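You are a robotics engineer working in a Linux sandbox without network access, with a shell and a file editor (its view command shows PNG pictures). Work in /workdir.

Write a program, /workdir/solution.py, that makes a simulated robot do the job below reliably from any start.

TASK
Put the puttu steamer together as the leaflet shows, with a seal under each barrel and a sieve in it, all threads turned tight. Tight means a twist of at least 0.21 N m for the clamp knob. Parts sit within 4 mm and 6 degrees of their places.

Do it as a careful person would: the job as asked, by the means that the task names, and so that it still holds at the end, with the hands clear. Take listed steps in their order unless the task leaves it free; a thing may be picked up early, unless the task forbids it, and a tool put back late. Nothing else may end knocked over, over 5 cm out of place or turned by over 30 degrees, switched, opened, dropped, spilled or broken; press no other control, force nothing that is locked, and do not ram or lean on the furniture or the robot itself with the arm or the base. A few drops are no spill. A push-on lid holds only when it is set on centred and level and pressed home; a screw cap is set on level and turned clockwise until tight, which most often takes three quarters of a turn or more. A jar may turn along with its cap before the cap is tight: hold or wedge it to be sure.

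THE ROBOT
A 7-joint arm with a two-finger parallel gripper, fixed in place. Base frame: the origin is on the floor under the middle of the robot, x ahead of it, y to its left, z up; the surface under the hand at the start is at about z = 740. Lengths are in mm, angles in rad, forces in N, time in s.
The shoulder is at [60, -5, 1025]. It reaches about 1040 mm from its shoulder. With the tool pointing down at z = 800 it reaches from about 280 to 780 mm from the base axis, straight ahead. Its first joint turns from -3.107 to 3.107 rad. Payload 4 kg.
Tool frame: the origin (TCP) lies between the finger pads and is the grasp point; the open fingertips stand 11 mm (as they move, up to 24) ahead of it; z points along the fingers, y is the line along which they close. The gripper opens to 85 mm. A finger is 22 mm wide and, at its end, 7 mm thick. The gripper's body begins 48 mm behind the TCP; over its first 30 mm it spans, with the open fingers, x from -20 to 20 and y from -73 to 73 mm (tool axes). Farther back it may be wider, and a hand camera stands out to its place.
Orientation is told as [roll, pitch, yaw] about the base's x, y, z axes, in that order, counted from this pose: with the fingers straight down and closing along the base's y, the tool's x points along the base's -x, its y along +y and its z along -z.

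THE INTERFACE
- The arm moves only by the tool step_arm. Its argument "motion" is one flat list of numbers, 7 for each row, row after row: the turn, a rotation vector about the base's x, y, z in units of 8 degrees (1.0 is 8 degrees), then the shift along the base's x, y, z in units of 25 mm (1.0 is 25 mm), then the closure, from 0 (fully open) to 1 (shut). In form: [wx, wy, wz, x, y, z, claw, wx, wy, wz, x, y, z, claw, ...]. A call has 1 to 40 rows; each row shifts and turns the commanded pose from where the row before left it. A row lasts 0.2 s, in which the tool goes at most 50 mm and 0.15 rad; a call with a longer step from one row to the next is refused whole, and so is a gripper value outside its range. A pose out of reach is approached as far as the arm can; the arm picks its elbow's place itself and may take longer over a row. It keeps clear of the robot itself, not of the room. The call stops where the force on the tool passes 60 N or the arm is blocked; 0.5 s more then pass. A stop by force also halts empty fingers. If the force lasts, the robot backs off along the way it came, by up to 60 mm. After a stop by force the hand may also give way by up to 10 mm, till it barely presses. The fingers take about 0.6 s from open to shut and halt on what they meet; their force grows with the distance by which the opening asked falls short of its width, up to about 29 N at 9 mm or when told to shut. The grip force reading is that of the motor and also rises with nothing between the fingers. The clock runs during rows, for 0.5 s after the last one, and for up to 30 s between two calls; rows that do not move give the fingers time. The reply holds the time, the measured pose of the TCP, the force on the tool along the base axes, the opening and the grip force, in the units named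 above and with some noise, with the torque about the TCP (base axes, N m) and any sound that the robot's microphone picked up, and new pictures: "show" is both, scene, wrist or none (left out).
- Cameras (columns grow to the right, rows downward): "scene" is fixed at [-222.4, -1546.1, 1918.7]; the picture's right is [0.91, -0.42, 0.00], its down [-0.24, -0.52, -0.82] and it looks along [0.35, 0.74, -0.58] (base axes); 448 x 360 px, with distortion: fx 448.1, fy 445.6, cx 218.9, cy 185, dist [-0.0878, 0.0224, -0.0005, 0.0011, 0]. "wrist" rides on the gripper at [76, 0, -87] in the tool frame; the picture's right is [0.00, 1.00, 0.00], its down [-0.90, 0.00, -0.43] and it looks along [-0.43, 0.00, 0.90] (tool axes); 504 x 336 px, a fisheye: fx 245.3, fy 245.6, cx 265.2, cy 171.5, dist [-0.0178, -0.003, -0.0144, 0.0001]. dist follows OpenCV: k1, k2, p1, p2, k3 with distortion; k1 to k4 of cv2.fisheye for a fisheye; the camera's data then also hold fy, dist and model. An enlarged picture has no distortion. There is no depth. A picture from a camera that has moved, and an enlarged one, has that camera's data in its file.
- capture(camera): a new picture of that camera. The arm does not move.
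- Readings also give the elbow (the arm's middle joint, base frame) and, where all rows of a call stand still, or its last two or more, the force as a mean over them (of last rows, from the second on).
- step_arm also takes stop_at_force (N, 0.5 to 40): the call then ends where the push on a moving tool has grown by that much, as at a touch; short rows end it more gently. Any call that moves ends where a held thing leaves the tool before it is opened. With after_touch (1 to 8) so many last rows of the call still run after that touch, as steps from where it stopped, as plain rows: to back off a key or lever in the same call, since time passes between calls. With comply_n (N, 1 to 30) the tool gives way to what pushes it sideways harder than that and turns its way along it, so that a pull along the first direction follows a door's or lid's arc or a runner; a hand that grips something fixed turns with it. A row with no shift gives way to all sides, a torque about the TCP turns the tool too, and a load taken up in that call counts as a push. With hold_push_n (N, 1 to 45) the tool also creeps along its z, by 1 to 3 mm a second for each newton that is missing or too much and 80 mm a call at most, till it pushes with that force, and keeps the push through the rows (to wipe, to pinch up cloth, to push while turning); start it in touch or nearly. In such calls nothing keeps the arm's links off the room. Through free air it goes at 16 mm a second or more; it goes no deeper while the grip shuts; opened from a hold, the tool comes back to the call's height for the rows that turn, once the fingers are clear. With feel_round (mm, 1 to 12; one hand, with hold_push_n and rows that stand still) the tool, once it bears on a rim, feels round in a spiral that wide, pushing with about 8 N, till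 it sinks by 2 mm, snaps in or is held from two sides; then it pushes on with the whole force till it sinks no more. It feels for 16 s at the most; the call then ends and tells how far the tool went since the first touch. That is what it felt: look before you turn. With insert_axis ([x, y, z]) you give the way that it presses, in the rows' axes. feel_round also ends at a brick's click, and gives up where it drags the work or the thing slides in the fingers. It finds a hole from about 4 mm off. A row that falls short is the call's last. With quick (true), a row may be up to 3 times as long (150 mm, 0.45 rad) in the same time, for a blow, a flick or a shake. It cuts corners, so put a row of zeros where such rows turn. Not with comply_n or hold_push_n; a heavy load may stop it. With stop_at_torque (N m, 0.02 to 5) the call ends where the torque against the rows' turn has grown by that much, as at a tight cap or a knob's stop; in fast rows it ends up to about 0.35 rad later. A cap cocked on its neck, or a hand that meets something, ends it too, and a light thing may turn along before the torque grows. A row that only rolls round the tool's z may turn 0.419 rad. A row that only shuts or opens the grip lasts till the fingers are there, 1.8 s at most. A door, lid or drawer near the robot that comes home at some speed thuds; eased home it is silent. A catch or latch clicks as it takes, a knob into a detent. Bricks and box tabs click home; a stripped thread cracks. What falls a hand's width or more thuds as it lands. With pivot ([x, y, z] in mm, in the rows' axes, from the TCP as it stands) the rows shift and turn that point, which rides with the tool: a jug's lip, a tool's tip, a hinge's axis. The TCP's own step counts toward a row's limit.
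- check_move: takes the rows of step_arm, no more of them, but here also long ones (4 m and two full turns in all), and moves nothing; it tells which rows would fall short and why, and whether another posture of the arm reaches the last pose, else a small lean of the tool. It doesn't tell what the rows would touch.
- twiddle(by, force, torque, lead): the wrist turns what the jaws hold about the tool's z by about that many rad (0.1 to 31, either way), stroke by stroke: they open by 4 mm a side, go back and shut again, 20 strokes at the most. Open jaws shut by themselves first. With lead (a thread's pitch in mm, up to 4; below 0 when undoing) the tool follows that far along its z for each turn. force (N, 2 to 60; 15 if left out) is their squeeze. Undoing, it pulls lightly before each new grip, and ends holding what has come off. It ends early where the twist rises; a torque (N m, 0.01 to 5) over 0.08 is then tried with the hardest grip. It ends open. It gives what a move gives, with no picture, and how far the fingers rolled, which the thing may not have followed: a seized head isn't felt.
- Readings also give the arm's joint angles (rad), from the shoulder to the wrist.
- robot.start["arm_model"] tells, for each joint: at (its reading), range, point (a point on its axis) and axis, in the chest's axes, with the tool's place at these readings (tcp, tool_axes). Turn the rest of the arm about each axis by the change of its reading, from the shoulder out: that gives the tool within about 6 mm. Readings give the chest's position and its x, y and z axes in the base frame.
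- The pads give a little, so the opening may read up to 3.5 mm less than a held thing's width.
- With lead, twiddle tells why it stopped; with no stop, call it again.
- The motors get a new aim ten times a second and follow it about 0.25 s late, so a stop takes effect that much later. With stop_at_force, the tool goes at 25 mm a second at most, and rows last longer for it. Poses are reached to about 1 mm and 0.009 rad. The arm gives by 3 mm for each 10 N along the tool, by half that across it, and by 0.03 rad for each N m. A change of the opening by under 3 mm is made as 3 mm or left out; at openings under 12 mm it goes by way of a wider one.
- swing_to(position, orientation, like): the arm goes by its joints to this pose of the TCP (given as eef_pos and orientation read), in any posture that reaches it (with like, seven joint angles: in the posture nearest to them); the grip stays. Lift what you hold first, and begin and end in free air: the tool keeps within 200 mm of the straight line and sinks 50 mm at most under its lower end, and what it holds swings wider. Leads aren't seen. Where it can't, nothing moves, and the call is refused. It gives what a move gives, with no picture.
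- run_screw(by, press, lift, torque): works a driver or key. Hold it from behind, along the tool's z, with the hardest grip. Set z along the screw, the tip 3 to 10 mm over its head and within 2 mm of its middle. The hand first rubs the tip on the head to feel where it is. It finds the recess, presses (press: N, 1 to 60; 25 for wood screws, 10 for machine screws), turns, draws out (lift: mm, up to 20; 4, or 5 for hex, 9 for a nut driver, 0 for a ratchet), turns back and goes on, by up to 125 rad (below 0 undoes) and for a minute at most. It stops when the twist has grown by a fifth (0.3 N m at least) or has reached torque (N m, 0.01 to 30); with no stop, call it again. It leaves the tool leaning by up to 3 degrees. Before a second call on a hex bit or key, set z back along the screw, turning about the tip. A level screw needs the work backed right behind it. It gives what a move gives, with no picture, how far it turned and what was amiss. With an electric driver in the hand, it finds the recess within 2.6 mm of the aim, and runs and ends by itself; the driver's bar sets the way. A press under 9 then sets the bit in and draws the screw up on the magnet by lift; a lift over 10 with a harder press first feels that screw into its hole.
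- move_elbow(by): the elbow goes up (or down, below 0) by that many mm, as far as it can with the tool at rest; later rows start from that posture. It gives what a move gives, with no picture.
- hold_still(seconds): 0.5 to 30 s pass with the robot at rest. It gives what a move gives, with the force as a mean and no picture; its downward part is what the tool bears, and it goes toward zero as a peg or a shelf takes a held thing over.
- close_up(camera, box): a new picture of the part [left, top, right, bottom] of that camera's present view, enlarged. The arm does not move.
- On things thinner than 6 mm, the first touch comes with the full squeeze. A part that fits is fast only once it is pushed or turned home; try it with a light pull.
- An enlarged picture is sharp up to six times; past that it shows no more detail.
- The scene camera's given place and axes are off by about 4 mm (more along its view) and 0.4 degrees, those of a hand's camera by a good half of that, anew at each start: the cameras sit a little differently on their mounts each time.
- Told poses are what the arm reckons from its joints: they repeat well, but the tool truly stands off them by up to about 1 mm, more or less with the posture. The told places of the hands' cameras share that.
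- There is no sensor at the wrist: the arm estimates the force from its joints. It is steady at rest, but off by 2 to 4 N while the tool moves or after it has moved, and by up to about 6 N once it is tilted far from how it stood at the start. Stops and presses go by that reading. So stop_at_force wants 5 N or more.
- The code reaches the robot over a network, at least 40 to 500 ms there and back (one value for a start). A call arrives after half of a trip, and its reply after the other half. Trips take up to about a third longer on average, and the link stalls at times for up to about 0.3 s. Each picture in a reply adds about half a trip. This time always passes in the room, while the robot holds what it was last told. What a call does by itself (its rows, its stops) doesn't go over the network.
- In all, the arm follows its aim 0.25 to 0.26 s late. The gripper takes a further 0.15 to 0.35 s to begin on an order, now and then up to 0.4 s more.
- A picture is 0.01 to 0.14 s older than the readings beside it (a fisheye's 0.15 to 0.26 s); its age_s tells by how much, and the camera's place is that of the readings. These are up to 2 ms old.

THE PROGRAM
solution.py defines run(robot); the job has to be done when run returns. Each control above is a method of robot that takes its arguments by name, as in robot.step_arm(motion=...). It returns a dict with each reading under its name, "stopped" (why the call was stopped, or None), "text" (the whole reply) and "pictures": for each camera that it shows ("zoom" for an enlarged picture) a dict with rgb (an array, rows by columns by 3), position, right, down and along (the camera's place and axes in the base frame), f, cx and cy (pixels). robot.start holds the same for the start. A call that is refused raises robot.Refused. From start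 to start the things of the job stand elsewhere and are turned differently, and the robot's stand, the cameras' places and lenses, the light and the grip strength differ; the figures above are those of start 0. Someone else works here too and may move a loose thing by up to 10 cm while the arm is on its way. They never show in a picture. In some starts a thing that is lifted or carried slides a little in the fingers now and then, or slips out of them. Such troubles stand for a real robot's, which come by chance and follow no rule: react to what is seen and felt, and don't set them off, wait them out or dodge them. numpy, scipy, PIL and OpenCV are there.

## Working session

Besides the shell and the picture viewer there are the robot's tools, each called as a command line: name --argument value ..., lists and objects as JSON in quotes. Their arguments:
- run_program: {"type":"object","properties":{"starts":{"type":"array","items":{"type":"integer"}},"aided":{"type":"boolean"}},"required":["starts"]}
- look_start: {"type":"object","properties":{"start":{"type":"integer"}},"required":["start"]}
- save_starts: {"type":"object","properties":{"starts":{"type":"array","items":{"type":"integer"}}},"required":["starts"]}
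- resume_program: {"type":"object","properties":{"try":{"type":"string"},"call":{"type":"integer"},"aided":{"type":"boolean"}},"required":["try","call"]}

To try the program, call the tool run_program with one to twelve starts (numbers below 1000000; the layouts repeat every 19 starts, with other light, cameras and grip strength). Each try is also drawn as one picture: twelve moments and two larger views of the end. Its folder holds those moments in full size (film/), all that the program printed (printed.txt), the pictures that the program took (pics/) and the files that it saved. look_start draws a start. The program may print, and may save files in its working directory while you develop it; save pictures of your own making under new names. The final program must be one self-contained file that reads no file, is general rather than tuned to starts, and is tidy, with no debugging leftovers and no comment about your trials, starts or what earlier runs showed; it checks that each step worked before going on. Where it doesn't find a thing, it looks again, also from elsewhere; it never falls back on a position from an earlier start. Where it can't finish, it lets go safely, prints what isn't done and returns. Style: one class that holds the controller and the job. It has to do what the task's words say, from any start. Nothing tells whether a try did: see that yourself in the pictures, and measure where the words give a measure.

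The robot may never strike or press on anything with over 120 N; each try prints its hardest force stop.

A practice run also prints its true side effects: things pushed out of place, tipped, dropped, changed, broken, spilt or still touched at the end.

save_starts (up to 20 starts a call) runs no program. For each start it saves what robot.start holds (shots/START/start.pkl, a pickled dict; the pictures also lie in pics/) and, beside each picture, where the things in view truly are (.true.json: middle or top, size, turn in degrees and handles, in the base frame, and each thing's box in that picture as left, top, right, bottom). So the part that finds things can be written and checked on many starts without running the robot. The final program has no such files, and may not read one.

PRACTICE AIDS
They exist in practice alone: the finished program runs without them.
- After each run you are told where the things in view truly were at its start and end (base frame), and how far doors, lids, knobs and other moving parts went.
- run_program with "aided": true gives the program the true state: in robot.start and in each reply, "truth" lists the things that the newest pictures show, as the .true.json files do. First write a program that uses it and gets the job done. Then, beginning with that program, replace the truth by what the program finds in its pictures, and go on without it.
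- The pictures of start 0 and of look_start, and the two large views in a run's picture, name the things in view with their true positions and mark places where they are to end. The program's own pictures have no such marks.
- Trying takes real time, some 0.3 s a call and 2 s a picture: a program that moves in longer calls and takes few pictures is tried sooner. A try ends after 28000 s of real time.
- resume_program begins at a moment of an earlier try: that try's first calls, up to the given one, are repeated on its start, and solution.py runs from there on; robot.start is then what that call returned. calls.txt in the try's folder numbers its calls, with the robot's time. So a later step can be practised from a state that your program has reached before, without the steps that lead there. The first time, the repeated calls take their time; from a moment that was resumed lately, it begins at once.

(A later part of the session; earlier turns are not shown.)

```bash
cd /workdir; ls; wc -l src/main.py; sed -n 1,400p src/main.py
```

```text
cal4.npy
exp.py
lib0.py
pics
runs
shots
solution.py
src
start0
tools
v
1381 src/main.py
"""Puts the puttu steamer together in the order of its leaflet.

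Lengths are in mm, angles in rad. A part's pose is [x, y, z, tilt x, tilt y, turn] of the middle of its foot.
"""
import itertools
from types import SimpleNamespace as Record

import cv2
import numpy as np
from scipy.optimize import least_squares
from scipy.spatial.transform import Rotation

TABLE = 740.0
CRUISE = TABLE + 150.0          # the empty hand travels above the tallest part
CARRY = TABLE + 40.0            # a load travels above the flat parts, and higher where it has to
THIRDS = np.arange(3) * 2 * np.pi / 3
CELL = 2.5                      # the pitch of the grid on which the table is charted

# The arm and its hand.
SHOULDER = np.array([60.0, 0.0, 1025.0])
UPPER_ARM, FOREARM, HAND = 420.8, 314.3, 309.5
DOWN = np.diag([-1.0, 1.0, -1.0])
CAMERA_PLACE = np.array([76.0, 0.0, -87.0])
CAMERA_AXES = np.array([[0.0, 1.0, 0.0], [-0.9028, 0.0, -0.4302], [-0.4302, 0.0, 0.9028]]).T
OPEN = 85.0
SWIVELS = (0.7, 5.6)            # the tool's yaw, counted from its azimuth, that the last joint allows

# The steamer; heights count from the table.
STUD_CIRCLE, STUD_TOP = 112.7, 103.0
NOZZLE_CIRCLE, NOZZLE_TOP = 53.35, 114.0
LIP_TOP, DECK_TOP, BARREL_TOP = 79.5, 88.0, 231.5
THREAD_START, PITCH = 95.9, 1.25
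TWIST_ASKED = 0.21
ROUNDS = 10                     # how often a step is tried

# What a pixel can look like.
MAT, WARM, RED, DARK, METAL, SOLID, BLACK, DIM, EDGE = range(9)
ALL, NEAR, FAR = 0, 1, -1
TOP, UNDERSIDE = 1, -1

# Per part: its size; where the fingers take it (wall: so far off its axis, hold: so high over its foot); the
# height of its foot where it first meets the steamer (entry), where the lowering ends (touch) and in place (seat);
# looks: rings (shade, inner radius, outer radius, height, shift to the camera) by which it is found from afar;
# edges: circles (radius, height, side on which the camera sees it) by which it is measured from nearby;
# body: its pieces (radius, bottom, top); marks: pieces (shade, radius, bottom, top, end from which they show) by
# which it is known in any pose, if their likeness reaches match; rests: the tilts at which it can lie on the table;
# girths: where it can be taken when it has tipped over (height on its axis, width there).
PARTS = {
    'boiler': Record(
        count=1, radius=101, height=80,
        looks=[(SOLID, 86, 96, 77, 0), (SOLID, 0, 80, 77, 0), (MAT, 106, 112, 77, 0)],
        edges=[(85.4, 74.5, ALL), (100.4, 79.0, FAR)]),
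    'deck': Record(
        count=1, radius=98, height=30, wall=0, hold=6, width=8, opening=25, entry=103, touch=84, seat=84,
        looks=[(METAL, 82, 94, 4, 0), (SOLID, 0, 80, 4, 0), (MAT, 103, 110, 4, 0)],
        edges=[(97.5, 4.0, FAR)],
        body=[(97.5, 0, 4)], rests=[0], girths=[(16, 8)], match=0.25,
        marks=[(METAL, 97.5, 4, 4, TOP)]),
    'gasket': Record(
        count=1, radius=95, height=9, wall=90.4, hold=3, width=9, opening=30, entry=80, touch=76.5, seat=74.5,
        looks=[(DARK, 88, 92, 4, 0), (MAT, 74, 80, 4, 0), (MAT, 100, 106, 4, 0)],
        edges=[(86.0, 9.0, NEAR), (85.8, 0.5, FAR), (95.1, 9.0, FAR), (94.8, 0.0, NEAR)],
        body=[(95, 0, 9)], rests=[0], girths=[(6, 9)], match=0.2,
        marks=[(DARK, 95, 0, 9, ALL)]),
    'seal': Record(
        count=3, radius=28.6, height=9, wall=24.9, hold=3, width=8, opening=19, entry=114, touch=111, seat=88,
        looks=[(WARM, 23, 28, 4, 0), (MAT, 0, 15, 4, 0), (MAT, 34, 39, 4, 0)],
        edges=[(22.6, 7.6, ALL), (22.6, 0.8, FAR), (28.6, 8.6, FAR), (28.6, 0.0, NEAR)],
        body=[(28.6, 0, 9)], rests=[0], girths=[(6, 8)], match=0.25,
        marks=[(WARM, 28.6, 0, 9, ALL)]),
    'lid': Record(
        count=3, radius=29.5, height=31, wall=0, hold=17, width=16, opening=34, entry=231.5, touch=219.7, seat=219.7,
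        looks=[(METAL, 14, 26, 15, 0), (DARK, 0, 5, 26, 0), (MAT, 35, 39, 15, 0)],
        edges=[(27.7, 15.0, ALL), (29.5, 13.2, FAR), (5.9, 31.0, ALL), (8.0, 29.0, FAR), (8.0, 15.0, NEAR)],
        body=[(29.5, 0, 15), (8, 15, 31)], rests=[0, 2.51, 3.14], girths=[(8, 59)], match=0.8,
        marks=[(SOLID, 29.5, 0, 0, UNDERSIDE), (SOLID, 29, 15, 15, TOP), (DARK, 8, 15, 31, TOP), (EDGE, 31.5, -2, 17, ALL)]),
    'sieve': Record(
        count=3, radius=21.5, height=104, wall=0, hold=91, width=13, opening=32, entry=231.5, touch=133, seat=118.5,
        looks=[(METAL, 5, 18, 4, 0), (MAT, 26, 31, 4, 0), (METAL, 0, 3, 98, 0)],
        edges=[(21.5, 3.0, ALL), (4.4, 104.0, ALL)],
        body=[(21.5, 0, 3), (2.5, 3, 90), (6.5, 90, 104)], rests=[0, 1.73], girths=[(97, 13), (70, 5), (35, 5)], match=1.0,
        marks=[(METAL, 21.5, 0, 3, ALL), (METAL, 2.5, 8, 48, ALL), (METAL, 2.5, 48, 88, ALL), (METAL, 6.5, 90, 104, ALL), (EDGE, 23.5, -2, 5, ALL)]),
    'weight': Record(
        count=1, radius=11, height=32, wall=0, hold=14, width=22, opening=40, entry=114, touch=96, seat=96,
        looks=[(RED, 0, 6, 26, 0), (MAT, 17, 22, 26, 0)],
        edges=[(7.9, 32.0, ALL), (10.9, 29.0, FAR), (10.9, 18.5, NEAR)],
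        body=[(11, 0, 32)], rests=[0, 1.57, 3.14], girths=[(16, 22), (28, 22)], match=0.8,
        marks=[(SOLID, 11, 0, 32, ALL), (RED, 11, 18, 32, ALL), (EDGE, 13, -2, 34, ALL)]),
    'knob': Record(
        count=3, radius=15, height=22, wall=0, hold=4, width=30, opening=48, entry=103, touch=95.9, seat=88,
        looks=[(SOLID, 0, 11, 15, 0), (MAT, 22, 27, 15, 0)],
        edges=[(13.4, 21.5, ALL), (15.1, 0.0, NEAR), (14.9, 19.5, FAR)],
        body=[(15, 0, 22)], rests=[0, 1.57, 3.14], girths=[(12, 30)], match=0.55,
        marks=[(DARK, 15, 0, 22, ALL), (BLACK, 4, 0, 0, UNDERSIDE), (EDGE, 17, -2, 24, ALL)]),
    'barrel': Record(
        count=3, radius=27, height=135, wall=0, hold=107, width=51, opening=70, entry=114, touch=96.6, seat=96.6,
        looks=[(WARM, 0, 4, 80, 27), (METAL, 22, 26, 135, 0), (DIM, 0, 18, 135, 0)],
        edges=[(22.5, 134.6, ALL), (25.4, 134.8, FAR)],
        body=[(26, 0, 135)], rests=[0, 1.57, 3.14], girths=[(118, 51), (85, 53), (35, 51)], match=0.5,
        marks=[(SOLID, 24, 0, 135, ALL), (WARM, 26.5, 65, 105, ALL), (SOLID, 26.5, 135, 135, TOP)]),
}
ORDER = ('gasket', 'deck', 'knob', 'weight', 'seal', 'barrel', 'sieve', 'lid')


class SteamerJob:
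    """Finds the parts with the hand's camera, fits them one by one and checks each. Troubles are RuntimeErrors."""

    def __init__(self, robot):
        self.robot = robot
        self.lens = robot.start['pictures']['wrist']
        self.mount = np.zeros(6)        # correction of the camera's told place (mm) and axes (mrad)
        self.opening = OPEN
        self.read(robot.start)
        self.aim = (self.position, self.rotation)
        self.facing = None              # azimuth of the table's middle
        self.mat_hue = None
        self.steamer = None
        self.leaflet = None
        self.inside = None              # over the grid: how far it is to the table's edge
        self.pictures = []              # of the latest survey
        self.loose = []
        self.load = None
        self.offered = False            # whether the part in work has been down at its seat
        self.pointing = np.zeros(3)     # where its top end pointed when it was laid on the table
        self.fruitless = 0              # how often it has been searched for in vain
        self.rescues = []               # the grasps that have been tried on strays
        self.fitted = dict.fromkeys(ORDER, 0)
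        self.tight = False

    # ---------------------------------------------------------------- geometry

    @staticmethod
    def heading(angle):
        angle = np.asarray(angle, float)
        return np.stack([np.cos(angle), np.sin(angle), 0 * angle], -1)

    @staticmethod
    def up(height):
        return np.array([0.0, 0.0, height])

    @staticmethod
    def turn(vector):
        return Rotation.from_rotvec(vector).as_matrix()

    @staticmethod
    def azimuth(point):
        return np.arctan2(point[1] - SHOULDER[1], point[0] - SHOULDER[0])

    @staticmethod
    def radius(point):
        return np.hypot(point[0] - SHOULDER[0], point[1] - SHOULDER[1])

    @staticmethod
    def apart(one, other):
        return np.hypot(one[0] - other[0], one[1] - other[1])

    @staticmethod
    def within_third(angle):
        """The smallest turn that does the same to a thing with three like sides."""
        return (angle + np.pi / 3) % (2 * np.pi / 3) - np.pi / 3

    @staticmethod
    def fingertip(opening):
        """How far the fingertips stand ahead of the TCP."""
        return np.interp(opening, [0, 15, 30, 45, 60, 85], [24.0, 24.4, 23.5, 21.6, 18.8, 11.0])

    def orient(self, yaw, lean=0.0, side=0.0):
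        """The tool's axes; lean is about the closing line and raises the camera."""
        return self.turn([0, 0, yaw]) @ self.turn([side, lean, 0]) @ DOWN

    def axes(self, pose):
        return self.turn([pose[3], pose[4], 0]) @ self.turn([0, 0, pose[5]])

    @staticmethod
    def pose_of(foot, axes):
        hinge = np.cross([0, 0, 1.0], axes[:, 2])
        size = max(np.linalg.norm(hinge), 1e-12)
        tilt = hinge / size * np.arctan2(size, axes[2, 2])
        level = Rotation.from_rotvec(-tilt).as_matrix() @ axes
        return np.array([*foot, *tilt[:2], np.arctan2(level[1, 0], level[0, 0])])

    def to_polar(self, position, rotation):
        """A tool pose as azimuth, radius, height, yaw from the azimuth, lean and side."""
        *tilt, yaw = self.pose_of(position, rotation @ DOWN)[3:]
        side, lean, _ = self.turn([0, 0, -yaw]) @ [*tilt, 0]
        azimuth = self.azimuth(position)
        return np.array([azimuth, self.radius(position), position[2], (yaw - azimuth) % (2 * np.pi), lean, side])

    def from_polar(self, polar):
        azimuth, radius, height, swivel, lean, side = polar
        position = SHOULDER * [1, 1, 0] + radius * self.heading(azimuth) + self.up(height)
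        return position, self.orient(azimuth + swivel, lean, side)

    def reachable(self, position, rotation):
        """Whether the arm, elbow up, gets there from above with its joints well inside their ranges."""
        wrist = position - HAND * rotation[:, 2] - SHOULDER
        span = np.linalg.norm(wrist)
        if span > 720 or np.linalg.norm(wrist.clip([-np.inf, -np.inf, 0])) < 243:
            return False
        rise = np.arcsin(wrist[2] / span) + np.arccos((UPPER_ARM**2 + span**2 - FOREARM**2) / (2 * UPPER_ARM * span))
        elbow = UPPER_ARM * (np.cos(rise) * self.heading(np.arctan2(wrist[1], wrist[0])) + self.up(np.sin(rise)))
        forearm = rotation.T @ (wrist - elbow) / FOREARM
        bend = np.arccos(min(forearm[2], 1.0))
        in_plane = rotation[:, 1] @ self.heading(self.azimuth(position) - np.pi / 2) > 0.998
        return bend < (1.7 if in_plane else 0.3) or bend < 1.92 and abs(np.arctan2(forearm[1], forearm[0])) < 2.4

    def roomy(self, position, rotation, back):
        """Whether the arm can get there, draw the tool back so far, and rise."""
        drawn = position - back * rotation[:, 2]
        return all(self.reachable(place, rotation) for place in (position, drawn, drawn + self.up(160)))

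    # ---------------------------------------------------------------- what is in the way

    def hand_points(self, opening):
        """Points on the fingers, their links, the wrist and the camera, in the tool's frame."""
        tip, half = self.fingertip(opening), opening / 2
        knuckle = 64 + 9 * opening / OPEN
        profile = [(11, half, tip), (11, half + 7, tip), (11, half + 9, tip - 18), (11, half + 14, tip - 36),
                   (14, half + 28, tip - 48), (16, (half + 28 + knuckle) / 2, (tip - 98) / 2), (20, knuckle, -50),
                   (20, knuckle, -78), (20, 0, -48), (20, 25, -48)]
        points = [[i * x, j * y, z] for x, y, z in profile for i in (-1, 0, 1) for j in (-1, 1)]
        points += [[45 * np.cos(a), 45 * np.sin(a), -z] for a in np.arange(12) * np.pi / 6
                   for z in (78, 110, 150, 200, 255, 310)]
        points += list(itertools.product((55, 76, 99), (-22, 0, 22), (-70, -115)))
        return np.array(points, float)

    def skin(self, kind):
        """Points on a part's surface, in its own frame."""
        ring = self.heading(np.arange(24) * np.pi / 12)
        points = [radius * ring + self.up(height) for radius, bottom, top in PARTS[kind].body
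                  for height in np.linspace(bottom, top, 2 + int((top - bottom) / 25))]
        return np.vstack(points + ([radius * ring for radius in (30, 65, STUD_CIRCLE + 13)] if kind == 'deck' else []))

    def columns(self, things):
        """Upright cylinders (x, y, radius, top) that enclose these parts."""
        found = []
        for thing in things:
            part, (x, y, z), angle = PARTS[thing.kind], thing.pose[:3], thing.pose[5]
            if np.hypot(*thing.pose[3:5]) > 0.1:
                found += [(*point[:2], 6, point[2] + 2) for point in self.skin(thing.kind)[::2] @ self.axes(thing.pose).T + [x, y, z]]
            elif thing.kind == 'deck':
                found += [(x, y, part.radius, z + 4), (x, y, 4, z + part.height)]
                found += [(x + u, y + v, 13, z + 4) for u, v, _ in STUD_CIRCLE * self.heading(angle + THIRDS)]
                found += [(x + u, y + v, 22, z + part.height) for u, v, _ in NOZZLE_CIRCLE * self.heading(angle + np.pi / 3 + THIRDS)]
            else:
                found.append((x, y, part.radius, z + part.height))
        return np.reshape(found, (-1, 4))

    def installed(self, kinds=ORDER):
        return [Record(kind=kind, pose=self.seat(kind, index)) for kind in kinds for index in range(self.fitted[kind])]

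    def obstacles(self, but=None):
        """The robot's column and all that is on the table, as upright cylinders."""
        found = [(*SHOULDER[:2], 75, TABLE + 360)]
        if self.steamer is not None:
            middle, angle = self.steamer[:3], self.steamer[5]
            found.append((*middle[:2], PARTS['boiler'].radius, TABLE + LIP_TOP))
            found += [(*stud[:2], 13, TABLE + STUD_TOP) for stud in middle + STUD_CIRCLE * self.heading(angle + THIRDS)]
            bearings = angle + np.add.outer([-np.pi / 2, np.pi / 2], [-0.24, 0, 0.24]).ravel()
            found += [(*handle[:2], 18, TABLE + 70) for handle in middle + 120 * self.heading(bearings)]
        return np.vstack([found, self.columns([thing for thing in self.loose if thing is not but] + self.installed())])

    def gaps(self, points, obstacles):
        """The least distance of these points from each obstacle and from the leaflet."""
        beside = np.linalg.norm(points[:, None, :2] - obstacles[:, :2], axis=2) - obstacles[:, 2]
        above = points[:, 2:] - obstacles[:, 3]
        outside = np.hypot(beside.clip(0), above.clip(0))
        gaps = np.where(outside > 0, outside, np.maximum(beside, above)).min(0)
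        if self.leaflet is None:
            return gaps
        depth, across, height = ((points - self.leaflet[:3]) @ self.axes(self.leaflet)).T
        faces = [0.45 * height - 0.89 * depth, abs(across) - 213, height - 270, depth - 280]
        return np.append(gaps, np.max(faces, 0).min())

    def bulk(self, opening, load):
        """Points on the hand and its load, in the tool's frame."""
        points = self.hand_points(opening)
        return np.vstack([points, self.skin(load.kind) @ load.axes.T + load.foot]) if load else points

    def lifted(self, position, rotation, floor=None):
        """The lowest position, from this one up, at which hand and load are clear of everything."""
        points = self.bulk(self.load.width if self.load else self.opening, self.load) @ rotation.T + position
        obstacles = self.obstacles()[1:]
        rise = max(0.0, (floor or (CARRY if self.load else CRUISE)) - points[:, 2].min())
        while len(obstacles) and self.gaps(points + self.up(rise), obstacles).min() < 16:
            rise += 8
        return position + self.up(rise)

    def crowding(self, position, rotation, opening, obstacles):
        gaps = self.gaps(self.hand_points(opening) @ rotation.T + position, obstacles)
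        return np.sum((22 - gaps).clip(0) ** 2) / 20 + 10 * np.sum((4 - gaps).clip(0))

    # ---------------------------------------------------------------- motion

    def read(self, reply):
        self.reply = reply
        self.position = np.array(reply['eef_pos'], float)
        self.rotation = Rotation.from_euler('xyz', reply['orientation']).as_matrix() @ DOWN
        return reply

    def command(self, control, **arguments):
        try:
            return self.read(getattr(self.robot, control)(**arguments))
        except self.robot.Refused as refusal:
            self.aim = (self.position, self.rotation)
            raise RuntimeError(f'{control} was refused: {refusal}') from refusal

    def here(self):
        """The commanded pose in polar form, its yaw on the branch that the last joint is on."""
        polar = self.to_polar(*self.aim)
        polar[3] += 2 * np.pi * np.round((self.reply['joint angles'][6] + np.pi - polar[3]) / (2 * np.pi))
        return polar

    @staticmethod
    def subdivide(corners, step, turn):
        way = []
        for start, goal in zip(corners, corners[1:]):
            change = goal - start
            length = np.linalg.norm([change[0] * max(start[1], goal[1]), change[1], change[2]])
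            angle = np.linalg.norm([change[0] + change[3], change[4], change[5]])
            count = int(np.ceil(max(length / step, angle / turn) - 1e-6))
            way += [start + change * (i + 1) / count for i in range(count)]
        return way

    def follow(self, way, **guard):
        """Moves through polar poses, a row each. Says whether a guard ended it; any other stop is a trouble."""
        poses = [self.from_polar(polar) for polar in way]
        for first in range(0, len(poses), 40):
            rows = []
            for position, rotation in poses[first:first + 40]:
                rows += [*Rotation.from_matrix(rotation @ self.aim[1].T).as_rotvec() / np.radians(8),
                         *(position - self.aim[0]) / 25, 1 - self.opening / OPEN]
                self.aim = (position, rotation)
            stopped = self.command('step_arm', motion=[float(value) for value in rows], **guard)['stopped']
            short = np.linalg.norm(self.position - self.aim[0]) > 12 and 'out of reach' in self.reply['text']
            self.track(bool(stopped), bool(guard))
            if self.load and not self.holding():
                raise RuntimeError(f'the {self.load.kind} left the fingers')
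            if short or stopped and not guard:
                raise RuntimeError(stopped or 'the arm fell short')
            if stopped:
                return True
        return False

    def track(self, stopped, guarded):
        """Keeps the reckoned aim in step with where the arm is."""
        position, rotation = self.aim
        shift = self.position - position
        twist = Rotation.from_matrix(self.rotation @ rotation.T).as_rotvec()
        share = 0.0 if guarded else 0.2
        shift[:2] *= 1 if np.linalg.norm(shift[:2]) > 1.5 else share
        shift[2] *= 1 if stopped or abs(shift[2]) > 1.5 else share
        twist *= 1 if np.linalg.norm(twist) > 0.015 else share
        self.aim = (position + shift, self.turn(twist) @ rotation)

    def move(self, position, rotation=None, step=30.0, **guard):
        start = self.here()
        goal = self.to_polar(position, self.aim[1] if rotation is None else rotation)
        goal[3] += 2 * np.pi * np.round((start[3] - goal[3]) / (2 * np.pi))
        return self.follow(self.subdivide([start, goal], step, 0.14) + [goal] * (1 if guard else 2), **guard)

    def lower(self, height, force, step=2.0):
        """Goes straight down; says whether it touched something on the way."""
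        return self.move(np.append(self.aim[0][:2], height), step=step, stop_at_force=force)

    def rise(self, by):
        self.move(self.aim[0] + self.up(by))

    def withdraw(self):
        self.move(self.lifted(*self.aim))

    def raise_elbow(self):
        """The elbow swivels out of the upright as the hand turns; brings it back in free air, in small swings."""
        before = np.inf
        for allowed in (0.6, 0.25, 0.25, 0.25, 0.25):
            joints = np.array(self.reply['joint angles'])
            drift = np.array([joints[0] - self.azimuth(self.position - HAND * self.rotation[:, 2]), 0, joints[2], 0, 0, 0, 0])
            if not allowed < abs(drift).max() < before - 0.05:
                break
            before = abs(drift).max()
            self.withdraw()
            like = self.reply['joint angles'] - drift * min(1.0, 0.5 / abs(drift).max())
            try:
                self.command('swing_to', position=self.reply['eef_pos'], orientation=self.reply['orientation'], like=like.tolist())
            except RuntimeError:
                break
            self.aim = (self.position, self.rotation)

    def travel(self, position, rotation, opening=None):
        """Goes straight up, across above everything, swinging on a circle short of the leaflet, and straight down.
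        The fingers change to a new opening only once they are clear."""
        if opening not in (None, self.opening):
            self.withdraw()
            self.opening = opening
        self.raise_elbow()
        start, goal = self.here(), self.to_polar(position, rotation)
        corners, step = [start, goal], 22 if self.load else 40
        if abs(goal[0] - start[0]) > 0.2 or abs(goal[3:] - start[3:]).max() > 0.3:
            inner = [np.minimum(polar, [np.inf, 540, np.inf, np.inf, 0.5, np.inf]) for polar in corners]
            corners = [start, *inner, goal]
```

```bash
cd /workdir; sed -n 400,720p src/main.py
```

```text
            corners = [start, *inner, goal]
        way = [start.copy(), *self.subdivide(corners, step, 0.14)]
        needed = [self.lifted(*self.from_polar(polar * [1, 1, 0, 1, 1, 1]))[2] for polar in way]
        for index, polar in enumerate(way):
            polar[2] = max(min(max(needed[:index + 3]), max(needed[max(index - 2, 0):])), 0 if self.load else polar[2])
            while polar[2] > needed[index] + 8 and not self.reachable(*self.from_polar(polar)):
                polar[2] -= 8
        way[0][2], way[-1][2] = max(way[0][2], start[2]), max(way[-1][2], goal[2])
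        legs = [start, way[0]], way, [way[-1], goal]
        self.follow([polar for leg in legs for polar in self.subdivide(leg, 1.2 * step, 0.145) + [leg[-1]]] + [goal])

    def set_fingers(self, opening):
        self.opening = opening
        return self.command('step_arm', motion=[0.0] * 6 + [1 - opening / OPEN])['grip_width']

    def holding(self):
        return abs(self.reply['grip_width'] - self.load.width) < min(4.5, 0.6 * self.load.width)

    def release(self, opening):
        self.load = None
        self.set_fingers(opening)

    # ---------------------------------------------------------------- the camera

    def camera(self, picture):
        left, _, right = np.linalg.svd(np.array([picture['right'], picture['down'], picture['along']]).T)
        axes = left @ right
        return picture['position'] + axes @ self.mount[:3], axes @ self.turn(self.mount[3:] / 1000)

    def project(self, picture, points):
        origin, axes = self.camera(picture)
        rays = (points - origin) @ axes
        if picture.get('model') != 'fisheye':
            return rays[..., :2] / rays[..., 2:] * picture['f'] + [picture['cx'], picture['cy']]
        off_axis = np.maximum(np.hypot(rays[..., :1], rays[..., 1:2]), 1e-9)
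        angle = np.minimum(np.arctan2(off_axis, rays[..., 2:]), 1.4)
        bent = angle * np.polyval([*picture['dist'][::-1], 1], angle**2)
        return rays[..., :2] / off_axis * bent * [picture['f'], picture['fy']] + [picture['cx'], picture['cy']]

    @staticmethod
    def sample(image, pixels):
        grid = pixels.reshape(-1, pixels.shape[-2], 2).astype(np.float32)
        return cv2.remap(image, grid, None, cv2.INTER_LINEAR).reshape(pixels.shape[:-1] + image.shape[2:])

    def snap(self):
        return self.robot.capture(camera='wrist')['pictures']['wrist']

    def zoom(self, points):
        """An enlarged picture that holds these points, or the whole picture if they fill much of it."""
        right, down, along = (self.rotation @ CAMERA_AXES).T
        view = dict(self.lens, position=self.position + self.rotation @ CAMERA_PLACE, right=right, down=down, along=along)
        pixels = self.project(view, points)
        middle, half = (pixels.max(0) + pixels.min(0)) / 2, max(np.ptp(pixels, axis=0).max() / 2, 36)
        size = self.lens['rgb'].shape[1::-1]
        box = np.clip([middle - half, middle + half], 0, size)
        if half > 135 or np.ptp(box, axis=0).min() < 20:
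            return self.snap()
        return self.robot.close_up(camera='wrist', box=[float(value) for value in box.ravel()])['pictures']['zoom']

    def view_pose(self, target, distance, swivel=np.pi, lean=0.0, floor=TABLE + 50):
        """A clear, reachable pose from which the camera looks at the target; it slants outward if it has to."""
        azimuth = self.azimuth(target)
        for slant in (0, 0.1, -0.1, 0.2, -0.2, 0.3, 0.45, 0.6):
            rotation = self.turn(slant * self.heading(azimuth - np.pi / 2)) @ self.orient(azimuth + swivel, lean)
            for extra in (0, 30, 60, 100, 150):
                position = target - rotation @ (CAMERA_PLACE + (distance + extra) * CAMERA_AXES[:, 2])
                clear = self.lifted(position, rotation, floor)[2] == position[2]
                if clear and self.reachable(position, rotation):
                    return position, rotation
        return None

    def look_at(self, target, distance, lean=0.35):
        """Takes the camera above the target, with the fingers out of its view."""
        view = self.view_pose(target, distance, lean=lean)
        if view is None:
            raise RuntimeError('no view from above is free')
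        self.travel(*view, OPEN)

    # ---------------------------------------------------------------- finding things from afar

    @staticmethod
    def hue(rgb):
        return np.log((rgb[..., 0] + 5.0) / (rgb[..., 1] + 5.0))

    def shades(self, picture):
        """How much each pixel looks like each shade; the last layer marks pixels that the open hand leaves free."""
        def ramp(values, none, full):
            return np.clip((values - none) / (full - none), 0, 1)

        rgb = cv2.GaussianBlur(picture['rgb'].astype(np.float32), (0, 0), 0.6)
        rows, columns = np.indices(rgb.shape[:2])
        u, v = abs(columns - picture['cx']) / picture['f'], (rows - picture['cy']) / picture['fy']
        fingers = np.interp(u, [0.27, 0.28, 0.46, 0.6, 0.8, 1], [0.4, 0.12, 0.12, 0.3, 0.3, 0.5])
        free = (np.hypot(u, v) < 1) & (v < fingers)
        hue, light = self.hue(rgb), rgb[..., 1]
        mat, warm = ramp(hue / self.mat_hue, 0.3, 0.7), ramp(hue, 0.15, 0.35)
        weight = (mat * free).astype(np.float32)
        mat_light = (cv2.GaussianBlur(weight * light, (0, 0), 20) + 1) / (cv2.GaussianBlur(weight, (0, 0), 20) + 0.01)
        grey = (1 - mat) * (1 - warm)
        dark, metal = grey * ramp(light / mat_light, 0.85, 0.65), grey * ramp(light / mat_light, 0.5, 0.7)
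        slope = np.hypot(*np.gradient(np.log(rgb + 15), axis=(0, 1))).max(2)
        layers = [mat, warm, ramp(hue, 0.5, 0.8), dark, metal, 1 - mat, ramp(light / mat_light, 0.28, 0.12),
                  mat + dark, ramp(slope, 0.02, 0.08), free]
        return [layer.astype(np.float32) for layer in layers]

    def chart(self, views, grid, shade, height, shift=0):
        """A shade over a level grid, as a mean over the views; near views count more."""
        total, weights = 0.0, 0.03
        coarse = cv2.resize(grid, None, fx=0.125, fy=0.125, interpolation=cv2.INTER_AREA) + self.up(height)
        for picture, shades in views:
            sight = picture['position'] - coarse
            toward = sight * [1, 1, 0] / (np.linalg.norm(sight[..., :2], axis=2, keepdims=True) + 1e-6)
            pixels = cv2.resize(self.project(picture, coarse + shift * toward), grid.shape[1::-1])
            weight = (450 / np.linalg.norm(sight, axis=2)) ** 4
            if shift:
                weight = weight * np.clip(np.linalg.norm(sight[..., :2], axis=2) / 100 - 0.7, 0, 1)
            weight = cv2.resize(weight, grid.shape[1::-1]) * self.sample(shades[-1], pixels)
            total, weights = total + weight * self.sample(shades[shade], pixels), weights + weight
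        return (total / weights).astype(np.float32)

    def grid(self, pitch=CELL):
        steps = (np.arange(int(2000 / pitch) // 8 * 8) + 0.5) * pitch - 1000
        x, y = np.meshgrid(SHOULDER[0] + steps, SHOULDER[1] + steps)
        return np.dstack([x, y, np.full_like(x, TABLE)])

    def best_match(self, chart, grid, poses, pattern):
        """The pose (x, y, turn) at which groups of points (shade, height, points) agree best with the charts."""
        score = 1.0
        for shade, height, points in pattern:
            spots = poses[:, :1] + 1j * poses[:, 1:2] + np.exp(1j * poses[:, 2:]) * np.ravel(points)
            cells = (np.dstack([spots.real, spots.imag]) - grid[0, 0, :2]) / (grid[0, 1, 0] - grid[0, 0, 0])
            cells = np.clip(np.round(cells).astype(int), 0, len(grid) - 1)
            score = score * (0.05 + chart(shade, height)[cells[..., 1], cells[..., 0]].mean(1))
        x, y, angle = poses[np.argmax(score)]
        return np.array([x, y, TABLE, 0, 0, angle]), np.max(score)

    def detect(self, pictures):
        """Updates the table's outline, the boiler, the leaflet and the parts that stand on the table."""
        grid, views, charts = self.grid(), [(picture, self.shades(picture)) for picture in pictures], {}

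        def chart(shade, height, shift=0):
            if (shade, height, shift) not in charts:
                charts[shade, height, shift] = self.chart(views, grid, shade, height, shift)
            return charts[shade, height, shift]

        def away(pose):
            return np.hypot(grid[..., 0] - pose[0], grid[..., 1] - pose[1])

        _, labels, sizes, _ = cv2.connectedComponentsWithStats((chart(MAT, 4) > 0.8).astype(np.uint8))
        mat = labels == 1 + np.argmax(sizes[1:, cv2.CC_STAT_AREA])
        on_table = np.zeros(mat.shape, np.uint8)
        cv2.fillConvexPoly(on_table, cv2.convexHull(cv2.findNonZero(mat.astype(np.uint8))), 1)
        self.inside = CELL * cv2.distanceTransform(on_table, cv2.DIST_L2, 5)

        if self.leaflet is not None:
            depth, across, _ = np.moveaxis((grid - self.leaflet[:3]) @ self.axes(self.leaflet), 2, 0)
            self.inside[(depth > 0) & (abs(across) < 213)] = 0

        self.loose, taken = [], []
        for kind, part in PARTS.items():
            wanted = part.count - self.fitted.get(kind, 0)
            score = (self.inside > (25 if kind == 'barrel' else 5)).astype(np.float32)
            for shade, inner, outer, height, shift in part.looks if wanted else []:
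                steps = np.arange(-int(outer / CELL), int(outer / CELL) + 1) * CELL
                distance = np.hypot(*np.meshgrid(steps, steps))
                ring = ((inner <= distance) & (distance <= outer)).astype(np.float32)
                score *= cv2.filter2D(chart(shade, height, shift), -1, ring / ring.sum()).clip(0)
            if kind == 'boiler' and self.steamer is not None:
                score[away(self.steamer) < 4] *= 2
            for pose, radius in taken:
                score[away(pose) < radius + part.radius - 5] = 0
            for _ in range(wanted):
                cell = np.unravel_index(score.argmax(), score.shape)
                if score[cell] < (0.5 if kind in ('knob', 'sieve') else 0.25):
                    break
                pose = np.append(grid[cell], [0, 0, 0])
                self.loose.append(Record(kind=kind, pose=pose, stray=False))
                taken.append((pose, part.radius))
                score[away(pose) < 2 * part.radius - 5] = 0

        lugs = STUD_CIRCLE * np.exp(1j * THIRDS)[:, None] + [-6, 6, -7j, 7j]
        handles = np.array([[128j], [-128j]]) + np.arange(-24, 25, 8)
        patterns = {'boiler': [(METAL, 77, lugs), (DARK, 60, handles)], 'deck': [(METAL, 4, lugs)]}
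        for thing in self.loose:
            if thing.kind in patterns:
                poses = np.array([[*thing.pose[:2], angle] for angle in np.arange(0, 2 * np.pi, 0.01)])
                thing.pose = self.best_match(chart, grid, poses, patterns[thing.kind])[0]
        if self.loose and self.loose[0].kind == 'boiler':
            pose = self.loose.pop(0).pose
            if self.fitted['deck']:
                pose[5] = self.steamer[5]
            if not self.fitted['gasket'] or np.linalg.norm(pose[:2] - self.steamer[:2]) > 5:
                self.steamer = pose
            if not self.fitted['gasket']:
                self.find_leaflet(chart, grid)

    def missing(self):
        """The kinds of which not all parts are known."""
        return [kind for kind in ORDER if self.fitted[kind] + sum(thing.kind == kind for thing in self.loose) < PARTS[kind].count]

    def find_leaflet(self, chart, grid):
        """The leaflet stands behind the boiler: finds the middle and the direction of its lower edge."""
        azimuth = self.azimuth(self.steamer)
        edge, ends = 1j * np.linspace(-200, 200, 15), np.array([[-1j], [1j]])
        pattern = [(SOLID, 4, edge + 8), (MAT, 4, edge - 8), (SOLID, 4, 202 * ends + [8, 16]), (MAT, 4, 222 * ends + [0, 8])]
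        offsets = np.array(list(itertools.product(range(110, 420, 8), range(-300, 301, 10), [0])))
        places = (self.steamer[:3] + offsets @ self.turn([0, 0, azimuth]).T) * [1, 1, 0]
        pose, score = max((self.best_match(chart, grid, places + [0, 0, azimuth + angle], pattern)
                           for angle in np.arange(-0.7, 0.71, 0.035)), key=lambda match: match[1])
        if score > 0.3:
            self.leaflet = pose

    def overview(self, azimuth, radius):
        """A picture from high above of the table round this place."""
        station = max(radius, 380)
        rotation = self.orient(azimuth + np.pi, 0.44 - np.arctan2(station - radius, 480))
        camera = SHOULDER * [1, 1, 0] + station * self.heading(azimuth) + self.up(TABLE + 480)
        goal = self.to_polar(camera - rotation @ CAMERA_PLACE, rotation)
        if self.steamer is not None:
            self.travel(*self.from_polar(goal), OPEN)
        else:
            self.raise_elbow()
            start = self.here()
            raised = np.maximum(start, [-np.inf, 0, goal[2], -np.inf, -np.inf, -np.inf])
            self.follow(self.subdivide([start, raised, goal], 48, 0.145) + [goal] * 2)
        return self.snap()

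    def survey(self):
        """Looks the whole table over, and again from other places while something is missing."""
        pictures = self.pictures = []
        if self.facing is None:
            self.facing, grid = self.azimuth(self.position), self.grid(25)
            for _ in range(2):
                pictures.append(self.overview(self.facing, 330))
                hues = self.hue(np.array([picture['rgb'] for picture in pictures]))
                self.mat_hue = np.median(hues[hues < -0.2])
                mat = self.chart([(picture, self.shades(picture)) for picture in pictures], grid, MAT, 0)
                self.facing = self.azimuth(grid[mat > 0.8].mean(0))
        else:
            pictures.append(self.overview(self.facing, 330))
        for stations in ([(0.8, 300), (0.85, 630), (0.28, 650), (-0.28, 650), (-0.85, 630), (-0.8, 300)],
                         [(-1.15, 480), (-0.55, 480), (0, 250), (0, 520), (0.55, 480), (1.15, 480)]):
            pictures += [self.overview(self.facing + angle, radius) for angle, radius in stations]
            self.detect(pictures)
            if self.steamer is not None and not self.missing():
                break
        if self.steamer is None:
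            raise RuntimeError('the boiler is not to be seen')

    # ---------------------------------------------------------------- finding strays

    def suspects(self):
        """Places on the table where the survey shows something that no known thing explains, the plainest first."""
        ring = self.heading(np.arange(16) * np.pi / 8)
        solids = [np.vstack([[x, y, z] + (radius + 7) * ring for z in (TABLE, top + 5)]) for x, y, radius, top in self.obstacles()]
        if self.leaflet is not None:
            corners = [[depth, side, height] for depth, height in ((-12, 0), (130, 285), (295, 0)) for side in (-225, 225)]
            solids.append(corners @ self.axes(self.leaflet).T + self.leaflet[:3])
        grid, views = self.grid(), [(picture, self.shades(picture)) for picture in self.pictures]
        for (picture, shades), solid in itertools.product(views, solids):
            edges = np.linspace(solid[:, None], solid[None], 5).reshape(-1, 3)
            cv2.fillConvexPoly(shades[-1], cv2.convexHull(self.project(picture, edges).astype(np.int32)), 0)
        unexplained = cv2.GaussianBlur(self.chart(views, grid, SOLID, 8) * (self.inside > 12), (0, 0), 12 / CELL)
        places = []
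        while unexplained.max() > 0.1 and len(places) < 5:
            places.append(grid[np.unravel_index(unexplained.argmax(), unexplained.shape)])
            unexplained[np.linalg.norm(grid - places[-1], axis=2) < 70] = 0
        return places

    def likeness(self, views, kind, middles, axes, slack):
        """How well the marks of a part with these middles and axes stand out in the views, give or take some slack.
        It may be hidden in one of them."""
        ends = np.array([-0.6, -0.2, 0.2, 0.6] + 6 * [1] + [0.6, 0.2, -0.2, -0.6] + 6 * [-1])[:, None]
        angles = np.concatenate([np.zeros(4), np.linspace(0.25, np.pi - 0.25, 6)])
        angles = np.append(angles, angles + np.pi)[:, None]
        part, totals = PARTS[kind], np.zeros((len(views), len(middles)))
        for total, (picture, shades) in zip(totals, views):
            sight = picture['position'] - middles
            facing = np.sum(sight * axes, 1) / np.linalg.norm(sight, axis=1)
            across = np.cross(axes, sight)
            across /= np.linalg.norm(across, axis=1, keepdims=True)
            along = np.cross(axes, across) * np.sign(facing)[:, None]
            rim = np.cos(angles) * across[:, None] + np.sin(angles) * along[:, None]
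            for shade, radius, bottom, top, end in part.marks:
                inner, outer = (middles[:, None] + max(radius + grow, radius / 4) * rim + axes[:, None] * (
                    (top + bottom - part.height) / 2 + max((top - bottom) / 2 + grow, 0) * ends) for grow in (-2.5, 3 + slack))
                spread = cv2.dilate(shades[shade] * shades[-1], np.ones((2 * int(slack) + 1,) * 2))
                contrast = self.sample(spread, self.project(picture, inner)) * (
                    1 - 0.7 * self.sample(shades[shade], self.project(picture, outer)))
                shows = 4 * end * facing - 2.2 if shade == BLACK else 0.3 + 2 * end * facing if end else 1
                total += np.clip(shows, 0, 1) * (contrast.mean(1) - 0.3)
        return np.sort(totals, 0)[int(len(views) > 3):].mean(0)

    def match_stray(self, views, kind, place, reach):
        """The likeliest pose of a part near this place, by trying poses at random and then round the best ones."""
        part, random = PARTS[kind], np.random.default_rng(0)
        known = self.columns([thing for thing in self.loose + self.installed() if thing.kind not in ('gasket', 'deck')])
        known[:, 2] += min(part.height / 2, *(piece[0] for piece in part.body)) - 3
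        rests, highest = np.array(part.rests), place[2] - TABLE + 0.7 * reach
        steepest = np.pi if len(rests) > 1 else np.pi / 2
        # A try is x, y, the height of the lowest point over the table, the tilt and its direction.
        tries = random.uniform([*place[:2] - reach, 0, 0, -np.pi], [*place[:2] + reach, highest, steepest, np.pi], (12000, 5))
        for spread in 0.82 ** np.arange(16):
            resting, on_steamer = random.random(len(tries)) < 0.4, self.apart(tries.T, self.steamer) < 100
            tries[:, 2:4] = np.clip(tries[:, 2:4], 0, [np.inf, steepest])
            tries[resting, 2] = DECK_TOP * on_steamer[resting]
            tries[resting, 3] = rests[abs(tries[resting, 3:4] - rests).argmin(1)]
            axes = np.sin(tries[:, 3:4]) * self.heading(tries[:, 4]) + np.cos(tries[:, 3:4]) * self.up(1)
            depth = np.max([radius * np.sin(tries[:, 3]) + (part.height / 2 - height) * axes[:, 2]
                            for radius, *heights in part.body for height in heights], 0)
            middles = np.column_stack([tries[:, :2], TABLE + tries[:, 2] + depth])
            scores = self.likeness(views, kind, middles, axes, 8 * spread) + 0.04 * resting + 0.3 * (axes @ self.pointing).clip(max=0)
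            scores -= np.where(on_steamer, tries[:, 2] < 80 * self.fitted['deck'], tries[:, 2] > 15)
            scores -= np.any((np.linalg.norm(middles[:, None, :2] - known[:, :2], axis=2) < known[:, 2])
                             & (middles[:, 2:] < known[:, 3] + 5), 1)
            order = np.argsort(-scores)
            tries = tries[random.choice(order[:int(20 + 200 * spread)], 1500)]
            tries += random.normal(size=tries.shape) * spread * [10, 10, 10, 0.4, 0.4] * random.random((1500, 1))
            tries[:150, 3:] = np.column_stack([np.pi - tries[:150, 3], tries[:150, 4] + np.pi])
            tries[150:300, 3:] = random.uniform([0, -np.pi], [steepest, np.pi], (150, 2))
        axis, hinge = axes[order[0]], np.cross(self.up(1), axes[order[0]])
```

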